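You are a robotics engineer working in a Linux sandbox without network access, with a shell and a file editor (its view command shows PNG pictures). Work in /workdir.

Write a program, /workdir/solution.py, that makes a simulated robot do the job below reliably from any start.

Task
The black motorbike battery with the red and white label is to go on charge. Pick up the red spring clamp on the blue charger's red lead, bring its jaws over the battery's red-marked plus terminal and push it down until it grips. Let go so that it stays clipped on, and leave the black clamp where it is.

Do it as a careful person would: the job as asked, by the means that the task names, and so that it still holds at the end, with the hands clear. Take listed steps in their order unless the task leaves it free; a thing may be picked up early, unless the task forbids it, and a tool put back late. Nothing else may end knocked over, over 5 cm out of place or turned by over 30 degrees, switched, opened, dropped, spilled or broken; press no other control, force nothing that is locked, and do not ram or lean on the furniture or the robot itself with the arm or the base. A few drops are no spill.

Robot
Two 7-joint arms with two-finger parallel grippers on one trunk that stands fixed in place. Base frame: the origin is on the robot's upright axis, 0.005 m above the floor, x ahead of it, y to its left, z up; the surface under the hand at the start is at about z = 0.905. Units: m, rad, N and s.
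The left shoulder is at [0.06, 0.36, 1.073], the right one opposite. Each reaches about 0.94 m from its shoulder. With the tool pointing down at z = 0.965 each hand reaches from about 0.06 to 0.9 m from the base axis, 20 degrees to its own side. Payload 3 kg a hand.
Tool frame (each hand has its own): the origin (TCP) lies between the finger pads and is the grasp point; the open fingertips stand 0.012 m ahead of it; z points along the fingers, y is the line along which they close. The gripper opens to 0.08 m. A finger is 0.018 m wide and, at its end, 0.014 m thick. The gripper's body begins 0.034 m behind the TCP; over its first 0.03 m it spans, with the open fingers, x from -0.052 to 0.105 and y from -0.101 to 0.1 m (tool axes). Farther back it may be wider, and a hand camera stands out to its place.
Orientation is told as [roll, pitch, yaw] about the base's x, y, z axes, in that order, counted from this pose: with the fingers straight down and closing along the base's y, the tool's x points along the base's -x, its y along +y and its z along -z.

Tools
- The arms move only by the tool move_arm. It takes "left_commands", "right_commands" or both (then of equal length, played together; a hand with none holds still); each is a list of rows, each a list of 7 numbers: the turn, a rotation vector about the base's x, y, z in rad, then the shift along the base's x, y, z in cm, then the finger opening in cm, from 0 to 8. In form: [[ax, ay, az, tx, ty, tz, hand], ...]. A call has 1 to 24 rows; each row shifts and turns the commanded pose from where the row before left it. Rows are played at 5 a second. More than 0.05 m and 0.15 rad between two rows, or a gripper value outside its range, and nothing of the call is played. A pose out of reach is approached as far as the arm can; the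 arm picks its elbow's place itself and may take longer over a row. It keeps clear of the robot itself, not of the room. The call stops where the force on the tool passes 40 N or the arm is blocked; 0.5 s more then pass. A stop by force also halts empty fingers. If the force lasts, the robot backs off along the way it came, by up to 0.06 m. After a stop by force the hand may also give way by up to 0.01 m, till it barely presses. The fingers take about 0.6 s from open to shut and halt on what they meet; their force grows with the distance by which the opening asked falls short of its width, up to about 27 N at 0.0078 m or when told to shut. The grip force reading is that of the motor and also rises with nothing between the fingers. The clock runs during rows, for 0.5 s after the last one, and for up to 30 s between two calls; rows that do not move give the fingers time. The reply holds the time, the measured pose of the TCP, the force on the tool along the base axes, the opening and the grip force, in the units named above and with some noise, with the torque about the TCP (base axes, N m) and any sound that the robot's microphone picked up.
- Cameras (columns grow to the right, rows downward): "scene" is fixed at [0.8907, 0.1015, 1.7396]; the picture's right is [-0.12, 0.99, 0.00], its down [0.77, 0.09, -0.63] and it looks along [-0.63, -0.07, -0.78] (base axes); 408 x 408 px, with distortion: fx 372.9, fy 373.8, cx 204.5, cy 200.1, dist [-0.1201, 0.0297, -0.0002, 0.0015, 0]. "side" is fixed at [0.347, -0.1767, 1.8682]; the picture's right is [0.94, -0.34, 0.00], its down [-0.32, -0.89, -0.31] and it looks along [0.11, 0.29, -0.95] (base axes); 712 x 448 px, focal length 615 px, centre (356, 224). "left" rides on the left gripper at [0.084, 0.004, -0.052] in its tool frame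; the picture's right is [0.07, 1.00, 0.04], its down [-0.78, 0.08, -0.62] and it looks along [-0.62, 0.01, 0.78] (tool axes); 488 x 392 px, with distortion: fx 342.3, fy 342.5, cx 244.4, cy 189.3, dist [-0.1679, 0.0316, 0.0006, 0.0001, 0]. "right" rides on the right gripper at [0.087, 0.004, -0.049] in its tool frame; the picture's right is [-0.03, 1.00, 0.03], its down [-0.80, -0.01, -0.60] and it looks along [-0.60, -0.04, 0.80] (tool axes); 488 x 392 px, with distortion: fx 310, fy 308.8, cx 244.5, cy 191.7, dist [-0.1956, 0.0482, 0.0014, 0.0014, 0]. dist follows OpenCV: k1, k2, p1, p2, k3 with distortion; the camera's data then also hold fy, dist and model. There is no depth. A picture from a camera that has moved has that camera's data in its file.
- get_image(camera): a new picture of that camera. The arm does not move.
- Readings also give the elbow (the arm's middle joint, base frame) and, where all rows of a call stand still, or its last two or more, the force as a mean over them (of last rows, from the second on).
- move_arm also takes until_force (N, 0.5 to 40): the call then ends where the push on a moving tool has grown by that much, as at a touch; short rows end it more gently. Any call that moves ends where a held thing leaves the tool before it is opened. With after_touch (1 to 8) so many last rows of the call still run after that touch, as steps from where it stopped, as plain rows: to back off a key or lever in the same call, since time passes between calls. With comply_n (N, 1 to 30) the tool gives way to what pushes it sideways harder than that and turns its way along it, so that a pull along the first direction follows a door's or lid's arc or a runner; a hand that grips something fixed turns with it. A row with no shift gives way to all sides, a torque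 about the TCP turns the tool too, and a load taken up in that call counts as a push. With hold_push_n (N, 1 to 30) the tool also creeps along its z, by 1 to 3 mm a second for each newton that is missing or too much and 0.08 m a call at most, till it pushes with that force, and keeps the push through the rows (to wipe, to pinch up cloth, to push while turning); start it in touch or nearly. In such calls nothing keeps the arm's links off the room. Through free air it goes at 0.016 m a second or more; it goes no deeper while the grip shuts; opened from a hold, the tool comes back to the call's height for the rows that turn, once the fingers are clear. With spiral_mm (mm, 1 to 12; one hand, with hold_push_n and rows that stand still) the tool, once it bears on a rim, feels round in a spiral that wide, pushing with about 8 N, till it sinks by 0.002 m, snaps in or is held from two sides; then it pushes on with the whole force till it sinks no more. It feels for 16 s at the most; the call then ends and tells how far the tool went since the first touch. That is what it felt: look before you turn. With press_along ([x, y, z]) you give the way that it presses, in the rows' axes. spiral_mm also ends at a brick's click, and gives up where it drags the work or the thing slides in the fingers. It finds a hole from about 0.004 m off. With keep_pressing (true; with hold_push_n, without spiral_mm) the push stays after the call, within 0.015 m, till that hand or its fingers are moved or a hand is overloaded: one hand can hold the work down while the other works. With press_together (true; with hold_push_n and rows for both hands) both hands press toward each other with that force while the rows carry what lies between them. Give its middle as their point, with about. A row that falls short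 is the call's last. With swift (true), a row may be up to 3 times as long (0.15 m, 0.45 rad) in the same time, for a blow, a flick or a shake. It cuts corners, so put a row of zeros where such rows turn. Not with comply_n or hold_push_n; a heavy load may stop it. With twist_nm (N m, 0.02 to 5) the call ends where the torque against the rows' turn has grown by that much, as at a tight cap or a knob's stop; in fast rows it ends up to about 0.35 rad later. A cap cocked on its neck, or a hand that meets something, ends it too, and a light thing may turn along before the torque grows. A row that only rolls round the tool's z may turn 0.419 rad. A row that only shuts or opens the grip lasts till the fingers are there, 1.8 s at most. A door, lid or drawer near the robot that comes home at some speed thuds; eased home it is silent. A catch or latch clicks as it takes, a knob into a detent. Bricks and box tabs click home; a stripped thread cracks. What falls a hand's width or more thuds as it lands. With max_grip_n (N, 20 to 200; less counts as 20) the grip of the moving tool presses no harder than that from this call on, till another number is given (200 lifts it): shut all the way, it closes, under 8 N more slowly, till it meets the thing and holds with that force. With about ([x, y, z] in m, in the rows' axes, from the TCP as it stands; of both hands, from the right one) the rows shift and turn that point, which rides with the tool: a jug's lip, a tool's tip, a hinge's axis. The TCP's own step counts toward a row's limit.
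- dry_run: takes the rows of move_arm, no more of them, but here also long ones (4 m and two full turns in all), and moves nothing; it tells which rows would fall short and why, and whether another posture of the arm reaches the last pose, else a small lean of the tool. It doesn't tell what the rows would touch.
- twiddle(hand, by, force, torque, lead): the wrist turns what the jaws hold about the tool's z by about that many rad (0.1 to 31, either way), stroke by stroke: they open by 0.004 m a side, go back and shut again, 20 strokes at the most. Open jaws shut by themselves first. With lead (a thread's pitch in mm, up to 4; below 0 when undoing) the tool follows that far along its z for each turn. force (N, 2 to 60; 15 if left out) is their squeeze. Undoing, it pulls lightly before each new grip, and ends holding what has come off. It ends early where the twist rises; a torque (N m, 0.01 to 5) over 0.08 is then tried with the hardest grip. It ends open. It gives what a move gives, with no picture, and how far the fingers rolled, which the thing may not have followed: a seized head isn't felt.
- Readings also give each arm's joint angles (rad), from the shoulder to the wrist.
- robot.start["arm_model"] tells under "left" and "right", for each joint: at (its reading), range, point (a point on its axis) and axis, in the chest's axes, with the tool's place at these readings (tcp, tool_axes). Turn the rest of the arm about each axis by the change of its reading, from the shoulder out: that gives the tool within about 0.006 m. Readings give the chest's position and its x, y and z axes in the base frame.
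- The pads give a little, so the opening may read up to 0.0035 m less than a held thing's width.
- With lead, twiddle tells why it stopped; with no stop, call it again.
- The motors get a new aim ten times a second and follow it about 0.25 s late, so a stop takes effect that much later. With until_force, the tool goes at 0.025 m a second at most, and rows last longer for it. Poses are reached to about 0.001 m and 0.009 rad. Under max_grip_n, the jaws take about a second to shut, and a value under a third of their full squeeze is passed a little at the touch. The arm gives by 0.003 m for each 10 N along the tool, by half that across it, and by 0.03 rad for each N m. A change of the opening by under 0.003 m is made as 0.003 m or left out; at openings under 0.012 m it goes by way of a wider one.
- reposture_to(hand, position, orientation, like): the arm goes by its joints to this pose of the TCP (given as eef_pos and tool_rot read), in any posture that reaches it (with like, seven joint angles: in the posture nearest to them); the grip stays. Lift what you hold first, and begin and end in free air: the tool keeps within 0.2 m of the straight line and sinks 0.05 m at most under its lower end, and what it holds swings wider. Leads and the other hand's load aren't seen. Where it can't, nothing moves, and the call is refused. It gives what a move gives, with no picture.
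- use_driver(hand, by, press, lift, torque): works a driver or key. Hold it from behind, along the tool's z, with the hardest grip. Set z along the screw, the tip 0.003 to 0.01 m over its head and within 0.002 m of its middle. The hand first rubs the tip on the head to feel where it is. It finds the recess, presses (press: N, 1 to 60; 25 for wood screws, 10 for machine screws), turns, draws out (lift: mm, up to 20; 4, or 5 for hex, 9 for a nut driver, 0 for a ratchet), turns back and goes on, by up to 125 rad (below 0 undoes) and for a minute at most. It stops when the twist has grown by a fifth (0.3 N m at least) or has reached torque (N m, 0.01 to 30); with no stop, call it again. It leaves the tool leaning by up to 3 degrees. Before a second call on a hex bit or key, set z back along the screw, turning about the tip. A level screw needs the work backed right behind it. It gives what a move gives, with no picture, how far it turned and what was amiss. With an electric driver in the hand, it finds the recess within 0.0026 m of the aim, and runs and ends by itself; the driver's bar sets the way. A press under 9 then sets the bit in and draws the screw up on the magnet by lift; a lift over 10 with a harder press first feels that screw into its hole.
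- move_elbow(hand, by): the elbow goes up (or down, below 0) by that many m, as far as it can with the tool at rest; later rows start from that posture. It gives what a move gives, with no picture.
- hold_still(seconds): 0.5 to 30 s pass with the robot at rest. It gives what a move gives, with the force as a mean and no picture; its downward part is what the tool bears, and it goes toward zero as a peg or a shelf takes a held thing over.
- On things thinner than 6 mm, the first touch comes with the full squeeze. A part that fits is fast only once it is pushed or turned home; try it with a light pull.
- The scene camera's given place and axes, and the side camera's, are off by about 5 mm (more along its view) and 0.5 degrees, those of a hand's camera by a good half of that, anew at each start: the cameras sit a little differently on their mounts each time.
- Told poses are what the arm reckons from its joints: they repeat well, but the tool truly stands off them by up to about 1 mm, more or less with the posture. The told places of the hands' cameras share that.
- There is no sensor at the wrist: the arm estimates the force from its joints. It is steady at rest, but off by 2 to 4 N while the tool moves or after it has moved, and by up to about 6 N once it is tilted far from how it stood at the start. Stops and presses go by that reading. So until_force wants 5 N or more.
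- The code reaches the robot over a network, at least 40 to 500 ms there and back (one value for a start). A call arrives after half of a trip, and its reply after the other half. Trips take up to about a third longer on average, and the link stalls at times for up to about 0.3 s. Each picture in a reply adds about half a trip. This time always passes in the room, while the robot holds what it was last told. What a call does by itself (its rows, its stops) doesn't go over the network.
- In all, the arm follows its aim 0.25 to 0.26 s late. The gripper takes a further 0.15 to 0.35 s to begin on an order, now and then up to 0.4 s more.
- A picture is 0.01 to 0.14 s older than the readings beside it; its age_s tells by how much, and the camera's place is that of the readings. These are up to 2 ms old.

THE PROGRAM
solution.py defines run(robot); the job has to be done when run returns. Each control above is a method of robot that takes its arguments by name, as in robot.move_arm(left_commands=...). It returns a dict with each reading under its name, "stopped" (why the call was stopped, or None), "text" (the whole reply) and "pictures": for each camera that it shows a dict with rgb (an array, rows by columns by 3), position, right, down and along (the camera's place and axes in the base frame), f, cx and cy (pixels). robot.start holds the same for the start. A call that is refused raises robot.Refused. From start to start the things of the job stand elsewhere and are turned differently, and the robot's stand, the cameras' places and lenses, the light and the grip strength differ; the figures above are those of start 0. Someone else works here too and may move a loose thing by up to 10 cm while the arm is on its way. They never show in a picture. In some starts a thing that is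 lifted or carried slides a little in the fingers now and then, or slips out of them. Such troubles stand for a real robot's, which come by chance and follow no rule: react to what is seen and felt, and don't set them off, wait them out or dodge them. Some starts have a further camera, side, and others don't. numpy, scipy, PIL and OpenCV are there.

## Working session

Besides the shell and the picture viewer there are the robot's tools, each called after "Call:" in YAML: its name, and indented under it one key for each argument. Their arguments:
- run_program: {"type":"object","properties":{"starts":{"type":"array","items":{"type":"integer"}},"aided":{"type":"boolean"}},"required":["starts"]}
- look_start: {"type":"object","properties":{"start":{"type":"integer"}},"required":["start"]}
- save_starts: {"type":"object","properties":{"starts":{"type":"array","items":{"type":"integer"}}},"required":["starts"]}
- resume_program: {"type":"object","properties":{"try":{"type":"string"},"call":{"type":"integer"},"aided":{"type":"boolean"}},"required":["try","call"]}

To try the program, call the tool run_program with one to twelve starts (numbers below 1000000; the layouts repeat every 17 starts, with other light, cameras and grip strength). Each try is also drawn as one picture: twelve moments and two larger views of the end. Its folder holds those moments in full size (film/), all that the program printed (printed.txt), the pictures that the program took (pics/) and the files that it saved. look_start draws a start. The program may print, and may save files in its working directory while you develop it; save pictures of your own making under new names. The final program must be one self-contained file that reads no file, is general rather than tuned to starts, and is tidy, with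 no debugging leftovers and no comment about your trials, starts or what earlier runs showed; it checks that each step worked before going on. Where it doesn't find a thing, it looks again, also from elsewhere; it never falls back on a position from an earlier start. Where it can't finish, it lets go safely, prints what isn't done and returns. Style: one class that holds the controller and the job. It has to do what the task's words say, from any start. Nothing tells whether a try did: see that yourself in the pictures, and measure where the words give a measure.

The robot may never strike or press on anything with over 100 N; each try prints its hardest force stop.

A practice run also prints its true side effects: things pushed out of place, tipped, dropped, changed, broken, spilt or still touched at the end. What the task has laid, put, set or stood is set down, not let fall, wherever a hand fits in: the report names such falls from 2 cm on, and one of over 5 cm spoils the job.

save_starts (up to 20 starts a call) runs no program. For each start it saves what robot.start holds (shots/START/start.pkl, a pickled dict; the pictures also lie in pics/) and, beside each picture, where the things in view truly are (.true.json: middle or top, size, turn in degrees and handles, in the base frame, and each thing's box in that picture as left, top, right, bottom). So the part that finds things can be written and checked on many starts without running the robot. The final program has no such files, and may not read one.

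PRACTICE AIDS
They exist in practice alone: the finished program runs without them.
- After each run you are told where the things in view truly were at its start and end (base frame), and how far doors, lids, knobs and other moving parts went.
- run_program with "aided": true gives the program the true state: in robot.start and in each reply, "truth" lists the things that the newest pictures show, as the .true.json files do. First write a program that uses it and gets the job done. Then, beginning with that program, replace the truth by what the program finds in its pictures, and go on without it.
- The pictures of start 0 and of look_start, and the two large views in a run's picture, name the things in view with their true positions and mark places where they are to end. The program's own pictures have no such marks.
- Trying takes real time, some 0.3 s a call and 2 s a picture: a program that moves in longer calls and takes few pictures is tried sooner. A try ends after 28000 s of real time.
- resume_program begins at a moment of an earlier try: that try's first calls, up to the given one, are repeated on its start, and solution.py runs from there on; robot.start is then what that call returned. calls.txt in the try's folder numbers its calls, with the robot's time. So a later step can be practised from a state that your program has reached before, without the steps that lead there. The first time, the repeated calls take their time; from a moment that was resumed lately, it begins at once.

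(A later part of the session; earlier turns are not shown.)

Call:
run_program:
  starts: [52341,73019,190877,204562,318903,447215,560148,623790,701456,845023,912678,998301]

```text
start 52341: the program ran to its end; ended at 106 s after 52 calls; force stops 0; side effects: none; picture: runs/029_start52341/film.png
truly, at the start (base frame, m): motorbike battery middle [0.405, 0.066, 0.977], turned 0.0 degrees; tail light bulb middle [0.541, 0.265, 0.938], turned -84.0 degrees; black charging clamp middle [0.608, 0.206, 0.947], turned -84.0 degrees; battery pack middle [0.632, -0.249, 0.944], turned -78.0 degrees; battery pack middle [0.633, -0.158, 0.944], turned -88.0 degrees; used spark plug middle [0.536, 0.425, 0.963], turned -84.0 degrees; fuse middle [0.605, 0.298, 0.917], turned -32.0 degrees; spark test button middle [0.622, 0.389, 0.951], slid to -0.0 (shut 0.0, open 0.005); new spark plug middle [0.532, 0.465, 0.963], turned -84.0 degrees; spark plug stand middle [0.534, 0.445, 0.934], turned -84.0 degrees; red charging clamp middle [0.634, -0.062, 0.947], turned -85.0 degrees; tester switch middle [0.84, -0.168, 0.985], turned to -0.0 degrees (shut 0.0, open 50.0); sooty spark plug middle [0.528, 0.505, 0.963], turned -84.0 degrees; plug blast button middle [0.61, 0.518, 0.955], slid to -0.0 (shut 0.0, open 0.005); tool pack charger middle [0.779, -0.415, 0.946], turned -84.0 degrees; battery charger switch middle [0.834, -0.013, 1.008], turned to -0.0 degrees (shut 0.0, open 50.0)
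truly, at the end (base frame, m): motorbike battery middle [0.405, 0.066, 0.977], turned 0.0 degrees; red charging clamp middle [0.46, 0.067, 1.072], turned -85.0 degrees; sooty spark plug middle [0.528, 0.505, 0.963], turned -84.0 degrees; new spark plug middle [0.532, 0.465, 0.963], turned -84.0 degrees; black charging clamp middle [0.608, 0.206, 0.947], turned -84.0 degrees; red charging lead middle [0.694, 0.026, 0.959]; tail light bulb middle [0.541, 0.265, 0.938], turned -84.0 degrees; used spark plug middle [0.536, 0.425, 0.963], turned -84.0 degrees; plug blast button middle [0.61, 0.518, 0.955], slid to -0.0 (shut 0.0, open 0.005); battery pack middle [0.633, -0.158, 0.944], turned -88.0 degrees; spark plug stand middle [0.534, 0.445, 0.934], turned -84.0 degrees; socket middle [0.332, 0.767, 0.93], turned -84.0 degrees; soldering iron middle [0.568, 0.819, 0.954], turned -84.0 degrees; spark test button middle [0.622, 0.389, 0.951], slid to -0.0 (shut 0.0, open 0.005); battery pack middle [0.632, -0.249, 0.944], turned -78.0 degrees; fuse middle [0.605, 0.298, 0.917], turned -32.0 degrees
truly, parts that move: spark test button slides from 0 (shut) to 5 (open) mm: -0 at the start, -0 to -0 on the way, -0 at the end; tester switch turns from 0 (shut) to 50 (open) degrees: -0 at the start, -0 to -0 on the way, -0 at the end; plug blast button slides from 0 (shut) to 5 (open) mm: -0 at the start, -0 to -0 on the way, -0 at the end; battery charger switch turns from 0 (shut) to 50 (open) degrees: -0 at the start, -0 to -0 on the way, -0 at the end; socket drawer slides from 0 (shut) to 416 (open) mm: 0 at the start, 0 to 0 on the way, 0 at the end; charger voltage dial turns from 0 (shut) to 60 (open) degrees: 0 at the start, 0 to 0 on the way, 0 at the end; spanner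 drawer slides from 0 (shut) to 416 (open) mm: 0 at the start, 0 to 0 on the way, 0 at the end
The red clamp is clipped to the plus terminal.

start 73019: the program ran to its end; ended at 91 s after 57 calls; force stops 0; side effects: none; picture: runs/029_start73019/film.png
truly, at the start (base frame, m): motorbike battery middle [0.455, -0.012, 0.974], turned -144.0 degrees; battery pack middle [0.556, -0.309, 0.941], turned -129.0 degrees; battery pack middle [0.628, -0.213, 0.941], turned -99.0 degrees; black charging clamp middle [0.669, 0.15, 0.944], turned -95.0 degrees; tail light bulb middle [0.614, 0.219, 0.935], turned -95.0 degrees; red charging clamp middle [0.646, -0.119, 0.944], turned -95.0 degrees; fuse middle [0.613, 0.175, 0.914], turned -50.0 degrees; tester switch middle [0.83, -0.26, 0.982], turned to -0.0 degrees (shut 0.0, open 50.0); battery charger switch middle [0.852, -0.107, 1.005], turned to -0.0 degrees (shut 0.0, open 50.0); spark test button middle [0.716, 0.326, 0.948], slid to -0.0 (shut 0.0, open 0.005); used spark plug middle [0.638, 0.378, 0.96], turned -95.0 degrees; red charging lead middle [0.797, -0.118, 0.916]; tool pack charger middle [0.725, -0.492, 0.943], turned -95.0 degrees; black charging lead middle [0.816, 0.105, 0.916]; new spark plug middle [0.641, 0.418, 0.96], turned -95.0 degrees
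truly, at the end (base frame, m): motorbike battery middle [0.455, -0.012, 0.974], turned -144.0 degrees; red charging clamp middle [0.411, -0.045, 1.069], turned -95.0 degrees; battery pack middle [0.628, -0.213, 0.941], turned -99.0 degrees; red charging lead middle [0.675, -0.088, 0.959]; battery pack middle [0.556, -0.309, 0.941], turned -129.0 degrees; socket middle [0.498, 0.751, 0.927], turned -95.0 degrees; sooty spark plug middle [0.644, 0.458, 0.96], turned -95.0 degrees; new spark plug middle [0.641, 0.418, 0.96], turned -95.0 degrees
truly, parts that move: tester switch turns from 0 (shut) to 50 (open) degrees: -0 at the start, -0 to -0 on the way, -0 at the end; battery charger switch turns from 0 (shut) to 50 (open) degrees: -0 at the start, -0 to -0 on the way, -0 at the end; spark test button slides from 0 (shut) to 5 (open) mm: -0 at the start, -0 to -0 on the way, -0 at the end; socket drawer slides from 0 (shut) to 416 (open) mm: 0 at the start, 0 to 0 on the way, 0 at the end; charger voltage dial turns from 0 (shut) to 60 (open) degrees: 0 at the start, 0 to 0 on the way, 0 at the end; spanner drawer slides from 0 (shut) to 416 (open) mm: 0 at the start, 0 to 0 on the way, 0 at the end
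The red clamp is clipped to the plus terminal.

start 190877: the program ran to its end; ended at 97 s after 53 calls; force stops 0; side effects: none; picture: runs/029_start190877/film.png
truly, at the start (base frame, m): motorbike battery middle [0.616, 0.024, 0.966], turned -44.0 degrees; black charging clamp middle [0.669, 0.131, 0.936], turned -97.0 degrees; fuse middle [0.615, 0.139, 0.906], turned -113.0 degrees; tail light bulb middle [0.656, 0.25, 0.927], turned -122.0 degrees; battery pack middle [0.616, -0.23, 0.933], turned -101.0 degrees; battery pack middle [0.553, -0.349, 0.933], turned -48.0 degrees; spark test button middle [0.723, 0.306, 0.94], slid to -0.0 (shut 0.0, open 0.005); used spark plug middle [0.646, 0.361, 0.952], turned -97.0 degrees; red charging clamp middle [0.637, -0.137, 0.936], turned -97.0 degrees; new spark plug middle [0.651, 0.401, 0.952], turned -97.0 degrees; spark plug stand middle [0.649, 0.381, 0.923], turned -97.0 degrees; black charging lead middle [0.815, 0.082, 0.907]; sooty spark plug middle [0.656, 0.44, 0.952], turned -97.0 degrees; plug blast button middle [0.739, 0.435, 0.944], slid to -0.0 (shut 0.0, open 0.005); charger voltage dial middle [0.852, -0.057, 0.964], turned to 0.0 degrees (shut 0.0, open 60.0); tester switch middle [0.816, -0.284, 0.974], turned to -0.0 degrees (shut 0.0, open 50.0)
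truly, at the end (base frame, m): motorbike battery middle [0.616, 0.024, 0.966], turned -44.0 degrees; red charging clamp middle [0.656, -0.014, 1.061], turned -97.0 degrees; red charging lead middle [0.791, -0.081, 0.95]; black charging clamp middle [0.669, 0.131, 0.936], turned -97.0 degrees; battery charger switch middle [0.843, -0.131, 0.996], turned to -0.0 degrees (shut 0.0, open 50.0); battery pack middle [0.616, -0.23, 0.933], turned -101.0 degrees; charger voltage dial middle [0.852, -0.057, 0.964], turned to 0.0 degrees (shut 0.0, open 60.0); fuse middle [0.615, 0.139, 0.906], turned -113.0 degrees; ring terminal middle [0.967, -0.106, 1.201], turned -96.0 degrees; black charging lead middle [0.815, 0.082, 0.907]; battery charger middle [0.919, -0.055, 1.0], turned -97.0 degrees; tester switch middle [0.816, -0.284, 0.974], turned to -0.0 degrees (shut 0.0, open 50.0); tail light bulb middle [0.656, 0.25, 0.927], turned -122.0 degrees; open parts bin middle [1.009, -0.078, 1.219], turned -97.0 degrees; socket middle [0.521, 0.738, 0.919], turned -97.0 degrees; battery pack middle [0.553, -0.349, 0.933], turned -48.0 degrees
truly, parts that move: spark test button slides from 0 (shut) to 5 (open) mm: -0 at the start, -0 to -0 on the way, -0 at the end; plug blast button slides from 0 (shut) to 5 (open) mm: -0 at the start, -0 to -0 on the way, -0 at the end; charger voltage dial turns from 0 (shut) to 60 (open) degrees: 0 at the start, 0 to 0 on the way, 0 at the end; tester switch turns from 0 (shut) to 50 (open) degrees: -0 at the start, -0 to -0 on the way, -0 at the end; battery charger switch turns from 0 (shut) to 50 (open) degrees: -0 at the start, -0 to -0 on the way, -0 at the end; 5 a fuses drawer slides from 0 (shut) to 112 (open) mm: 0 at the start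, 0 to 0 on the way, 0 at the end; blue lugs drawer slides from 0 (shut) to 112 (open) mm: 0 at the start, 0 to 0 on the way, 0 at the end
The red clamp is clipped to the plus terminal.

start 204562: the program ran to its end; ended at 87 s after 53 calls; force stops 0; side effects: none; picture: runs/029_start204562/film.png
truly, at the start (base frame, m): motorbike battery middle [0.616, 0.024, 0.964], turned -44.0 degrees; battery pack middle [0.616, -0.23, 0.931], turned -101.0 degrees; red charging clamp middle [0.637, -0.137, 0.934], turned -97.0 degrees; battery pack middle [0.553, -0.349, 0.931], turned -48.0 degrees; tester switch middle [0.816, -0.284, 0.972], turned to -0.0 degrees (shut 0.0, open 50.0); tail light bulb middle [0.656, 0.25, 0.925], turned -122.0 degrees; battery charger switch middle [0.843, -0.131, 0.995], turned to -0.0 degrees (shut 0.0, open 50.0); black charging clamp middle [0.669, 0.131, 0.934], turned -97.0 degrees; fuse middle [0.615, 0.139, 0.904], turned -113.0 degrees; used spark plug middle [0.646, 0.361, 0.95], turned -97.0 degrees; red charging lead middle [0.787, -0.141, 0.906]; new spark plug middle [0.651, 0.401, 0.95], turned -97.0 degrees; spark test button middle [0.723, 0.306, 0.938], slid to -0.0 (shut 0.0, open 0.005); spark plug stand middle [0.649, 0.381, 0.921], turned -97.0 degrees; charger voltage dial middle [0.852, -0.057, 0.962], turned to 0.0 degrees (shut 0.0, open 60.0)
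truly, at the end (base frame, m): motorbike battery middle [0.616, 0.024, 0.964], turned -44.0 degrees; red charging clamp middle [0.656, -0.014, 1.059], turned -97.0 degrees; red charging lead middle [0.791, -0.081, 0.948]; black charging clamp middle [0.669, 0.131, 0.934], turned -97.0 degrees; battery charger switch middle [0.843, -0.131, 0.995], turned to -0.0 degrees (shut 0.0, open 50.0); battery pack middle [0.616, -0.23, 0.931], turned -101.0 degrees; charger voltage dial middle [0.852, -0.057, 0.962], turned to 0.0 degrees (shut 0.0, open 60.0); fuse middle [0.615, 0.139, 0.904], turned -113.0 degrees; black charging lead middle [0.815, 0.082, 0.906]; battery charger middle [0.919, -0.055, 0.999], turned -97.0 degrees; tester switch middle [0.816, -0.284, 0.972], turned to -0.0 degrees (shut 0.0, open 50.0); tail light bulb middle [0.656, 0.25, 0.925], turned -122.0 degrees; battery pack middle [0.553, -0.349, 0.931], turned -48.0 degrees; sooty spark plug middle [0.656, 0.44, 0.95], turned -97.0 degrees
truly, parts that move: tester switch turns from 0 (shut) to 50 (open) degrees: -0 at the start, -0 to -0 on the way, -0 at the end; battery charger switch turns from 0 (shut) to 50 (open) degrees: -0 at the start, -0 to -0 on the way, -0 at the end; spark test button slides from 0 (shut) to 5 (open) mm: -0 at the start, -0 to -0 on the way, -0 at the end; charger voltage dial turns from 0 (shut) to 60 (open) degrees: 0 at the start, 0 to 0 on the way, 0 at the end; spanner drawer slides from 0 (shut) to 416 (open) mm: 0 at the start, 0 to 0 on the way, 0 at the end; socket drawer slides from 0 (shut) to 416 (open) mm: 0 at the start, 0 to 0 on the way, 0 at the end
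The red clamp is clipped to the plus terminal.

start 318903: the program ran to its end; ended at 93 s after 52 calls; force stops 0; side effects: none; picture: runs/029_start318903/film.png
truly, at the start (base frame, m): motorbike battery middle [0.491, 0.099, 0.975], turned 108.0 degrees; battery pack middle [0.577, -0.149, 0.942], turned -92.0 degrees; red charging clamp middle [0.584, -0.054, 0.945], turned -88.0 degrees; battery pack middle [0.532, -0.257, 0.942], turned -94.0 degrees; used spark plug middle [0.516, 0.439, 0.961], turned -88.0 degrees; spark test button middle [0.6, 0.397, 0.949], slid to -0.0 (shut 0.0, open 0.005); tail light bulb middle [0.55, 0.297, 0.936], turned -133.0 degrees; new spark plug middle [0.514, 0.479, 0.961], turned -88.0 degrees; black charging clamp middle [0.574, 0.216, 0.945], turned -88.0 degrees; spark plug stand middle [0.515, 0.459, 0.932], turned -88.0 degrees; sooty spark plug middle [0.513, 0.519, 0.961], turned -88.0 degrees; plug blast button middle [0.595, 0.527, 0.953], slid to -0.0 (shut 0.0, open 0.005); tester switch middle [0.783, -0.171, 0.983], turned to -0.0 degrees (shut 0.0, open 50.0); battery charger switch middle [0.786, -0.016, 1.005], turned to -0.0 degrees (shut 0.0, open 50.0); fuse middle [0.52, 0.221, 0.915], turned -110.0 degrees; red charging lead middle [0.733, -0.035, 0.916]
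truly, at the end (base frame, m): motorbike battery middle [0.491, 0.099, 0.975], turned 108.0 degrees; red charging clamp middle [0.474, 0.151, 1.07], turned -89.0 degrees; black charging clamp middle [0.574, 0.216, 0.945], turned -88.0 degrees; fuse middle [0.52, 0.221, 0.915], turned -110.0 degrees; sooty spark plug middle [0.513, 0.519, 0.961], turned -88.0 degrees; tail light bulb middle [0.55, 0.297, 0.936], turned -133.0 degrees; red charging lead middle [0.68, 0.063, 0.957]; new spark plug middle [0.514, 0.479, 0.961], turned -88.0 degrees; used spark plug middle [0.516, 0.439, 0.961], turned -88.0 degrees; plug blast button middle [0.595, 0.527, 0.953], slid to -0.0 (shut 0.0, open 0.005); spark plug stand middle [0.515, 0.459, 0.932], turned -88.0 degrees; battery pack middle [0.577, -0.149, 0.942], turned -92.0 degrees; socket middle [0.333, 0.793, 0.928], turned -88.0 degrees; black charging lead middle [0.725, 0.19, 0.916]; battery charger switch middle [0.786, -0.016, 1.005], turned to -0.0 degrees (shut 0.0, open 50.0); charger voltage dial middle [0.784, 0.059, 0.973], turned to 0.0 degrees (shut 0.0, open 60.0)
truly, parts that move: spark test button slides from 0 (shut) to 5 (open) mm: -0 at the start, -0 to -0 on the way, -0 at the end; plug blast button slides from 0 (shut) to 5 (open) mm: -0 at the start, -0 to -0 on the way, -0 at the end; tester switch turns from 0 (shut) to 50 (open) degrees: -0 at the start, -0 to -0 on the way, -0 at the end; battery charger switch turns from 0 (shut) to 50 (open) degrees: -0 at the start, -0 to -0 on the way, -0 at the end; charger voltage dial turns from 0 (shut) to 60 (open) degrees: 0 at the start, 0 to 0 on the way, 0 at the end; spanner drawer slides from 0 (shut) to 416 (open) mm: 0 at the start, 0 to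 0 on the way, 0 at the end
The red clamp is clipped to the plus terminal.

start 447215: the program ran to its end; ended at 92 s after 52 calls; force stops 0; side effects: none; picture: runs/029_start447215/film.png
truly, at the start (base frame, m): motorbike battery middle [0.442, -0.002, 0.969], turned 118.0 degrees; battery pack middle [0.598, -0.257, 0.936], turned -89.0 degrees; battery pack middle [0.639, -0.156, 0.936], turned -93.0 degrees; tail light bulb middle [0.585, 0.274, 0.931], turned -89.0 degrees; red charging clamp middle [0.648, -0.061, 0.94], turned -90.0 degrees; black charging clamp middle [0.645, 0.209, 0.94], turned -89.0 degrees; fuse middle [0.579, 0.22, 0.91], turned -45.0 degrees; tester switch middle [0.844, -0.184, 0.978], turned to -0.0 degrees (shut 0.0, open 50.0); battery charger switch middle [0.851, -0.029, 1.0], turned to -0.0 degrees (shut 0.0, open 50.0); used spark plug middle [0.593, 0.434, 0.956], turned -89.0 degrees
truly, at the end (base frame, m): motorbike battery middle [0.442, -0.002, 0.969], turned 118.0 degrees; red charging clamp middle [0.416, 0.047, 1.064], turned -90.0 degrees; sooty spark plug middle [0.592, 0.514, 0.956], turned -89.0 degrees; red charging lead middle [0.68, -0.001, 0.952]; new spark plug middle [0.593, 0.474, 0.956], turned -89.0 degrees; battery pack middle [0.639, -0.156, 0.936], turned -93.0 degrees; used spark plug middle [0.593, 0.434, 0.956], turned -89.0 degrees; socket middle [0.42, 0.792, 0.922], turned -89.0 degrees; fuse middle [0.579, 0.22, 0.91], turned -45.0 degrees; spark plug stand middle [0.593, 0.454, 0.926], turned -89.0 degrees; black charging clamp middle [0.645, 0.209, 0.94], turned -89.0 degrees; plug blast button middle [0.675, 0.52, 0.948], slid to -0.0 (shut 0.0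, open 0.005); tail light bulb middle [0.585, 0.274, 0.931], turned -89.0 degrees; battery pack middle [0.598, -0.257, 0.936], turned -89.0 degrees
truly, parts that move: tester switch turns from 0 (shut) to 50 (open) degrees: -0 at the start, -0 to -0 on the way, -0 at the end; battery charger switch turns from 0 (shut) to 50 (open) degrees: -0 at the start, -0 to -0 on the way, -0 at the end; plug blast button slides from 0 (shut) to 5 (open) mm: -0 at the start, -0 to -0 on the way, -0 at the end; spanner drawer slides from 0 (shut) to 416 (open) mm: 0 at the start, 0 to 0 on the way, 0 at the end; charger voltage dial turns from 0 (shut) to 60 (open) degrees: 0 at the start, 0 to 0 on the way, 0 at the end
The red clamp is clipped to the plus terminal.

start 560148: the program ran to its end; ended at 90 s after 52 calls; force stops 0; side effects: none; picture: runs/029_start560148/film.png
truly, at the start (base frame, m): motorbike battery middle [0.405, 0.066, 0.982], turned 0.0 degrees; battery pack middle [0.632, -0.249, 0.949], turned -78.0 degrees; battery pack middle [0.633, -0.158, 0.949], turned -88.0 degrees; red charging clamp middle [0.634, -0.062, 0.952], turned -85.0 degrees; M6 x 20 bolt middle [0.962, 0.271, 1.219], turned -93.0 degrees; black charging clamp middle [0.608, 0.206, 0.952], turned -84.0 degrees; open parts bin middle [0.955, 0.377, 1.235], turned -84.0 degrees; spark test button middle [0.622, 0.389, 0.956], slid to -0.0 (shut 0.0, open 0.005); tail light bulb middle [0.541, 0.265, 0.943], turned -84.0 degrees; open parts bin middle [0.969, 0.226, 1.235], turned -84.0 degrees; M6 x 20 bolt middle [0.973, 0.23, 1.219], turned -63.0 degrees; M6 x 20 bolt middle [0.97, 0.194, 1.219], turned -92.0 degrees; used spark plug middle [0.536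, 0.425, 0.968], turned -84.0 degrees; fuse middle [0.605, 0.298, 0.922], turned -32.0 degrees; M6 x 20 bolt middle [1.002, 0.274, 1.219], turned -106.0 degrees; new spark plug middle [0.532, 0.465, 0.968], turned -84.0 degrees
truly, at the end (base frame, m): motorbike battery middle [0.405, 0.066, 0.982], turned 0.0 degrees; red charging clamp middle [0.46, 0.067, 1.077], turned -86.0 degrees; sooty spark plug middle [0.528, 0.505, 0.968], turned -84.0 degrees; new spark plug middle [0.532, 0.465, 0.968], turned -84.0 degrees; black charging clamp middle [0.608, 0.206, 0.952], turned -84.0 degrees; red charging lead middle [0.695, 0.026, 0.964]; used spark plug middle [0.536, 0.425, 0.968], turned -84.0 degrees; tail light bulb middle [0.541, 0.265, 0.943], turned -84.0 degrees; plug blast button middle [0.61, 0.518, 0.96], slid to -0.0 (shut 0.0, open 0.005); battery pack middle [0.633, -0.158, 0.949], turned -88.0 degrees; spark plug stand middle [0.534, 0.445, 0.939], turned -84.0 degrees; socket middle [0.332, 0.767, 0.935], turned -84.0 degrees; soldering iron middle [0.568, 0.819, 0.959], turned -84.0 degrees; spark test button middle [0.622, 0.389, 0.956], slid to -0.0 (shut 0.0, open 0.005); battery pack middle [0.632, -0.249, 0.949], turned -78.0 degrees; soldering iron rest middle [0.57, 0.79, 0.942], turned -84.0 degrees
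truly, parts that move: spark test button slides from 0 (shut) to 5 (open) mm: -0 at the start, -0 to -0 on the way, -0 at the end; plug blast button slides from 0 (shut) to 5 (open) mm: -0 at the start, -0 to -0 on the way, -0 at the end; tester switch turns from 0 (shut) to 50 (open) degrees: -0 at the start, -0 to -0 on the way, -0 at the end; spanner drawer slides from 0 (shut) to 416 (open) mm: 0 at the start, 0 to 0 on the way, 0 at the end; battery charger switch turns from 0 (shut) to 50 (open) degrees: -0 at the start, -0 to -0 on the way, -0 at the end; socket drawer slides from 0 (shut) to 416 (open) mm: 0 at the start, 0 to 0 on the way, 0 at the end; charger voltage dial turns from 0 (shut) to 60 (open) degrees: 0 at the start, 0 to 0 on the way, 0 at the end
The red clamp is clipped to the plus terminal.

start 623790: the program ran to its end; ended at 95 s after 58 calls; force stops 0; side effects: none; picture: runs/029_start623790/film.png
truly, at the start (base frame, m): motorbike battery middle [0.649, 0.065, 0.964], turned -167.0 degrees; tail light bulb middle [0.588, 0.18, 0.925], turned -70.0 degrees; black charging clamp middle [0.656, 0.177, 0.934], turned -86.0 degrees; fuse middle [0.604, 0.252, 0.904], turned -132.0 degrees; battery pack middle [0.674, -0.188, 0.931], turned -90.0 degrees; battery pack middle [0.637, -0.319, 0.931], turned -27.0 degrees; red charging clamp middle [0.677, -0.092, 0.934], turned -86.0 degrees; used spark plug middle [0.589, 0.398, 0.95], turned -86.0 degrees; spark test button middle [0.674, 0.359, 0.938], slid to -0.0 (shut 0.0, open 0.005); new spark plug middle [0.586, 0.438, 0.95], turned -86.0 degrees; spark plug stand middle [0.587, 0.418, 0.921], turned -86.0 degrees; sooty spark plug middle [0.583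, 0.477, 0.95], turned -86.0 degrees
truly, at the end (base frame, m): motorbike battery middle [0.649, 0.065, 0.964], turned -167.0 degrees; red charging clamp middle [0.596, 0.053, 1.059], turned -86.0 degrees; tail light bulb middle [0.588, 0.18, 0.925], turned -70.0 degrees; black charging clamp middle [0.656, 0.177, 0.934], turned -86.0 degrees; red charging lead middle [0.79, 0.006, 0.967]; battery pack middle [0.674, -0.188, 0.931], turned -90.0 degrees; fuse middle [0.604, 0.252, 0.904], turned -132.0 degrees; battery charger switch middle [0.877, -0.047, 0.995], turned to -0.0 degrees (shut 0.0, open 50.0); sooty spark plug middle [0.583, 0.477, 0.95], turned -86.0 degrees; socket middle [0.392, 0.744, 0.917], turned -86.0 degrees; charger voltage dial middle [0.872, 0.028, 0.962], turned to 0.0 degrees (shut 0.0, open 60.0); new spark plug middle [0.586, 0.438, 0.95], turned -86.0 degrees; black charging lead middle [0.808, 0.157, 0.905]; used spark plug middle [0.589, 0.398, 0.95], turned -86.0 degrees; spark plug stand middle [0.587, 0.418, 0.921], turned -86.0 degrees; plug blast button middle [0.665, 0.489, 0.942], slid to -0.0 (shut 0.0, open 0.005)
truly, parts that move: spark test button slides from 0 (shut) to 5 (open) mm: -0 at the start, -0 to -0 on the way, -0 at the end; plug blast button slides from 0 (shut) to 5 (open) mm: -0 at the start, -0 to -0 on the way, -0 at the end; charger voltage dial turns from 0 (shut) to 60 (open) degrees: 0 at the start, 0 to 0 on the way, 0 at the end; battery charger switch turns from 0 (shut) to 50 (open) degrees: -0 at the start, -0 to -0 on the way, -0 at the end; tester switch turns from 0 (shut) to 50 (open) degrees: -0 at the start, -0 to -0 on the way, -0 at the end
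The red clamp is clipped to the plus terminal.

start 701456: the program ran to its end; ended at 101 s after 58 calls; force stops 0; side effects: none; picture: runs/029_start701456/film.png
truly, at the start (base frame, m): motorbike battery middle [0.371, -0.05, 0.976], turned -114.0 degrees; black charging clamp middle [0.629, 0.141, 0.946], turned -96.0 degrees; tail light bulb middle [0.576, 0.212, 0.937], turned -96.0 degrees; fuse middle [0.61, 0.182, 0.916], turned -86.0 degrees; battery pack middle [0.575, -0.312, 0.943], turned -101.0 degrees; battery pack middle [0.578, -0.221, 0.943], turned -100.0 degrees; spark test button middle [0.681, 0.316, 0.95], slid to -0.0 (shut 0.0, open 0.005); black charging lead middle [0.774, 0.092, 0.917]; red charging clamp middle [0.598, -0.128, 0.946], turned -97.0 degrees; used spark plug middle [0.604, 0.37, 0.962], turned -96.0 degrees; charger voltage dial middle [0.813, -0.046, 0.974], turned to 0.0 degrees (shut 0.0, open 60.0); new spark plug middle [0.609, 0.41, 0.962], turned -96.0 degrees; spark plug stand middle [0.606, 0.39, 0.933], turned -96.0 degrees; battery charger switch middle [0.804, -0.121, 1.006], turned to -0.0 degrees (shut 0.0, open 50.0); battery charger middle [0.88, -0.044, 1.01], turned -96.0 degrees; plug blast button middle [0.696, 0.445, 0.954], slid to -0.0 (shut 0.0, open 0.005)
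truly, at the end (base frame, m): motorbike battery middle [0.371, -0.05, 0.976], turned -114.0 degrees; red charging clamp middle [0.349, -0.101, 1.071], turned -97.0 degrees; battery pack middle [0.578, -0.221, 0.943], turned -100.0 degrees; socket middle [0.476, 0.747, 0.929], turned -96.0 degrees; red charging lead middle [0.618, -0.124, 0.962]; sooty spark plug middle [0.613, 0.449, 0.962], turned -96.0 degrees; battery pack middle [0.575, -0.312, 0.943], turned -101.0 degrees; new spark plug middle [0.609, 0.41, 0.962], turned -96.0 degrees; used spark plug middle [0.604, 0.37, 0.962], turned -96.0 degrees; spark plug stand middle [0.606, 0.39, 0.933], turned -96.0 degrees
truly, parts that move: spark test button slides from 0 (shut) to 5 (open) mm: -0 at the start, -0 to -0 on the way, -0 at the end; charger voltage dial turns from 0 (shut) to 60 (open) degrees: 0 at the start, 0 to 0 on the way, 0 at the end; battery charger switch turns from 0 (shut) to 50 (open) degrees: -0 at the start, -0 to -0 on the way, -0 at the end; plug blast button slides from 0 (shut) to 5 (open) mm: -0 at the start, -0 to -0 on the way, -0 at the end; tester switch turns from 0 (shut) to 50 (open) degrees: -0 at the start, -0 to -0 on the way, -0 at the end; spanner drawer slides from 0 (shut) to 416 (open) mm: 0 at the start, 0 to 0 on the way, 0 at the end; 5 a fuses drawer slides from 0 (shut) to 112 (open) mm: 0 at the start, 0 to 0 on the way, 0 at the end; socket drawer slides from 0 (shut) to 416 (open) mm: 0 at the start, 0 to 0 on the way, 0 at the end
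The red clamp is clipped to the plus terminal.

start 845023: the program ran to its end; ended at 98 s after 52 calls; force stops 0; side effects: none; picture: runs/029_start845023/film.png
truly, at the start (base frame, m): motorbike battery middle [0.455, -0.012, 0.972], turned -144.0 degrees; tail light bulb middle [0.614, 0.22, 0.934], turned -95.0 degrees; battery pack middle [0.557, -0.309, 0.939], turned -129.0 degrees; black charging clamp middle [0.669, 0.15, 0.943], turned -95.0 degrees; fuse middle [0.612, 0.175, 0.913], turned -50.0 degrees; battery pack middle [0.628, -0.213, 0.939], turned -99.0 degrees; used spark plug middle [0.638, 0.378, 0.959], turned -95.0 degrees; spark test button middle [0.716, 0.326, 0.946], slid to -0.0 (shut 0.0, open 0.005); red charging clamp middle [0.646, -0.119, 0.943], turned -95.0 degrees; new spark plug middle [0.641, 0.418, 0.959], turned -95.0 degrees; spark plug stand middle [0.639, 0.398, 0.929], turned -95.0 degrees; sooty spark plug middle [0.644, 0.458, 0.959], turned -95.0 degrees; plug blast button middle [0.727, 0.456, 0.95], slid to -0.0 (shut 0.0, open 0.005); black charging lead middle [0.816, 0.105, 0.914]; tester switch middle [0.83, -0.26, 0.981], turned to -0.0 degrees (shut 0.0, open 50.0); socket drawer middle [0.499, 0.244, 0.775], slid to 0.0 (shut 0.0, open 0.416)
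truly, at the end (base frame, m): motorbike battery middle [0.455, -0.012, 0.972], turned -144.0 degrees; red charging clamp middle [0.41, -0.044, 1.067], turned -96.0 degrees; battery pack middle [0.628, -0.213, 0.939], turned -99.0 degrees; red charging lead middle [0.675, -0.087, 0.957]; battery pack middle [0.557, -0.309, 0.939], turned -129.0 degrees; socket middle [0.498, 0.751, 0.925], turned -95.0 degrees; sooty spark plug middle [0.644, 0.458, 0.959], turned -95.0 degrees; new spark plug middle [0.641, 0.418, 0.959], turned -95.0 degrees
truly, parts that move: spark test button slides from 0 (shut) to 5 (open) mm: -0 at the start, -0 to -0 on the way, -0 at the end; plug blast button slides from 0 (shut) to 5 (open) mm: -0 at the start, -0 to -0 on the way, -0 at the end; tester switch turns from 0 (shut) to 50 (open) degrees: -0 at the start, -0 to -0 on the way, -0 at the end; socket drawer slides from 0 (shut) to 416 (open) mm: 0 at the start, 0 to 0 on the way, 0 at the end; spanner drawer slides from 0 (shut) to 416 (open) mm: 0 at the start, 0 to 0 on the way, 0 at the end; battery charger switch turns from 0 (shut) to 50 (open) degrees: -0 at the start, -0 to -0 on the way, -0 at the end; charger voltage dial turns from 0 (shut) to 60 (open) degrees: 0 at the start, 0 to 0 on the way, 0 at the end
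The red clamp is clipped to the plus terminal.

start 912678: the program ran to its end; ended at 105 s after 54 calls; force stops 0; side effects: none; picture: runs/029_start912678/film.png
truly, at the start (base frame, m): motorbike battery middle [0.533, 0.16, 0.973], turned -97.0 degrees; battery pack middle [0.625, -0.144, 0.94], turned -93.0 degrees; tail light bulb middle [0.581, 0.276, 0.935], turned -80.0 degrees; battery pack middle [0.633, -0.238, 0.94], turned -88.0 degrees; red charging clamp middle [0.634, -0.049, 0.944], turned -89.0 degrees; used spark plug middle [0.577, 0.445, 0.96], turned -89.0 degrees; black charging clamp middle [0.63, 0.221, 0.944], turned -89.0 degrees; fuse middle [0.614, 0.318, 0.914], turned -71.0 degrees; new spark plug middle [0.576, 0.485, 0.96], turned -89.0 degrees; spark plug stand middle [0.576, 0.465, 0.93], turned -89.0 degrees; spark test button middle [0.66, 0.401, 0.947], slid to -0.0 (shut 0.0, open 0.005); tester switch middle [0.831, -0.171, 0.982], turned to -0.0 degrees (shut 0.0, open 50.0); sooty spark plug middle [0.576, 0.525, 0.96], turned -89.0 degrees; battery charger switch middle [0.837, -0.016, 1.004], turned to -0.0 degrees (shut 0.0, open 50.0); plug blast button middle [0.658, 0.531, 0.951], slid to -0.0 (shut 0.0, open 0.005); red charging lead middle [0.784, -0.033, 0.915]
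truly, at the end (base frame, m): motorbike battery middle [0.533, 0.16, 0.973], turned -97.0 degrees; red charging clamp middle [0.526, 0.105, 1.068], turned -90.0 degrees; black charging clamp middle [0.63, 0.221, 0.944], turned -89.0 degrees; tail light bulb middle [0.581, 0.276, 0.935], turned -80.0 degrees; red charging lead middle [0.731, 0.039, 0.954]; battery pack middle [0.625, -0.144, 0.94], turned -93.0 degrees; sooty spark plug middle [0.576, 0.525, 0.96], turned -89.0 degrees; new spark plug middle [0.576, 0.485, 0.96], turned -89.0 degrees; used spark plug middle [0.577, 0.445, 0.96], turned -89.0 degrees; fuse middle [0.614, 0.318, 0.914], turned -71.0 degrees; spark plug stand middle [0.576, 0.465, 0.93], turned -89.0 degrees; battery charger switch middle [0.837, -0.016, 1.004], turned to -0.0 degrees (shut 0.0, open 50.0); socket middle [0.402, 0.802, 0.926], turned -89.0 degrees; plug blast button middle [0.658, 0.531, 0.951], slid to -0.0 (shut 0.0, open 0.005); charger voltage dial middle [0.836, 0.059, 0.971], turned to 0.0 degrees (shut 0.0, open 60.0); battery pack middle [0.633, -0.238, 0.94], turned -88.0 degrees
truly, parts that move: spark test button slides from 0 (shut) to 5 (open) mm: -0 at the start, -0 to -0 on the way, -0 at the end; tester switch turns from 0 (shut) to 50 (open) degrees: -0 at the start, -0 to -0 on the way, -0 at the end; battery charger switch turns from 0 (shut) to 50 (open) degrees: -0 at the start, -0 to -0 on the way, -0 at the end; plug blast button slides from 0 (shut) to 5 (open) mm: -0 at the start, -0 to -0 on the way, -0 at the end; charger voltage dial turns from 0 (shut) to 60 (open) degrees: 0 at the start, 0 to 0 on the way, 0 at the end; spanner drawer slides from 0 (shut) to 416 (open) mm: 0 at the start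, 0 to 0 on the way, 0 at the end
The red clamp is clipped to the plus terminal.

start 998301: the program ran to its end; ended at 95 s after 52 calls; force stops 0; side effects: none; picture: runs/029_start998301/film.png
truly, at the start (base frame, m): motorbike battery middle [0.414, 0.134, 0.974], turned -40.0 degrees; tail light bulb middle [0.577, 0.254, 0.936], turned -76.0 degrees; black charging clamp middle [0.631, 0.206, 0.945], turned -87.0 degrees; used spark plug middle [0.57, 0.429, 0.961], turned -87.0 degrees; red charging clamp middle [0.644, -0.063, 0.945], turned -87.0 degrees; spark test button middle [0.654, 0.388, 0.948], slid to -0.0 (shut 0.0, open 0.005); battery pack middle [0.639, -0.159, 0.941], turned -91.0 degrees; fuse middle [0.627, 0.304, 0.915], turned -68.0 degrees; new spark plug middle [0.568, 0.469, 0.961], turned -87.0 degrees; spark plug stand middle [0.569, 0.449, 0.931], turned -87.0 degrees; battery pack middle [0.633, -0.249, 0.941], turned -81.0 degrees; sooty spark plug middle [0.566, 0.509, 0.961], turned -87.0 degrees; battery charger switch middle [0.846, -0.024, 1.005], turned to -0.0 degrees (shut 0.0, open 50.0); plug blast button middle [0.648, 0.518, 0.952], slid to -0.0 (shut 0.0, open 0.005); tester switch middle [0.845, -0.179, 0.983], turned to -0.0 degrees (shut 0.0, open 50.0); red charging lead middle [0.793, -0.042, 0.916]
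truly, at the end (base frame, m): motorbike battery middle [0.414, 0.134, 0.974], turned -40.0 degrees; red charging clamp middle [0.456, 0.098, 1.069], turned -88.0 degrees; sooty spark plug middle [0.566, 0.509, 0.961], turned -87.0 degrees; tail light bulb middle [0.577, 0.254, 0.936], turned -76.0 degrees; black charging clamp middle [0.631, 0.206, 0.945], turned -87.0 degrees; red charging lead middle [0.699, 0.033, 0.955]; new spark plug middle [0.568, 0.469, 0.961], turned -87.0 degrees; used spark plug middle [0.57, 0.429, 0.961], turned -87.0 degrees; socket middle [0.383, 0.78, 0.927], turned -87.0 degrees; battery pack middle [0.639, -0.159, 0.941], turned -91.0 degrees; spark plug stand middle [0.569, 0.449, 0.931], turned -87.0 degrees; plug blast button middle [0.648, 0.518, 0.952], slid to -0.0 (shut 0.0, open 0.005); fuse middle [0.627, 0.304, 0.915], turned -68.0 degrees; soldering iron middle [0.621, 0.82, 0.951], turned -87.0 degrees
truly, parts that move: spark test button slides from 0 (shut) to 5 (open) mm: -0 at the start, -0 to -0 on the way, -0 at the end; battery charger switch turns from 0 (shut) to 50 (open) degrees: -0 at the start, -0 to -0 on the way, -0 at the end; plug blast button slides from 0 (shut) to 5 (open) mm: -0 at the start, -0 to -0 on the way, -0 at the end; tester switch turns from 0 (shut) to 50 (open) degrees: -0 at the start, -0 to -0 on the way, -0 at the end; charger voltage dial turns from 0 (shut) to 60 (open) degrees: 0 at the start, 0 to 0 on the way, 0 at the end; socket drawer slides from 0 (shut) to 416 (open) mm: 0 at the start, 0 to 0 on the way, 0 at the end; spanner drawer slides from 0 (shut) to 416 (open) mm: 0 at the start, 0 to 0 on the way, 0 at the end
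The red clamp is clipped to the plus terminal.
```

```bash
cd /workdir; python3 - <<'P'
import numpy as np
R=[((.405,.066,.977),0,(.46,.067,1.072)),((.455,-.012,.974),-144,(.411,-.045,1.069)),((.616,.024,.966),-44,(.656,-.014,1.061)),((.616,.024,.964),-44,(.656,-.014,1.059)),((.491,.099,.975),108,(.474,.151,1.07)),((.442,-.002,.969),118,(.416,.047,1.064)),((.405,.066,.982),0,(.46,.067,1.077)),((.649,.065,.964),-167,(.596,.053,1.059)),((.371,-.05,.976),-114,(.349,-.101,1.071)),((.455,-.012,.972),-144,(.41,-.044,1.067)),((.533,.16,.973),-97,(.526,.105,1.068)),((.414,.134,.974),-40,(.456,.098,1.069))]
E=np.array([(np.array(c)-b-[.055*np.cos(np.radians(y)),.055*np.sin(np.radians(y)),.095])*1e3 for b,y,c in R]); print('max miss mm',np.abs(E).max(0).round(1))
print([n%17 for n in (34003,85005,170006,255007,391008,510011,680012,850014)])
P
md5sum solution.py
```

```text
max miss mm [0.6 1.  0. ]
[3, 5, 6, 7, 8, 11, 12, 14]
a0e788e9897a86fbe3a1e7c6d168f1e3  solution.py
```

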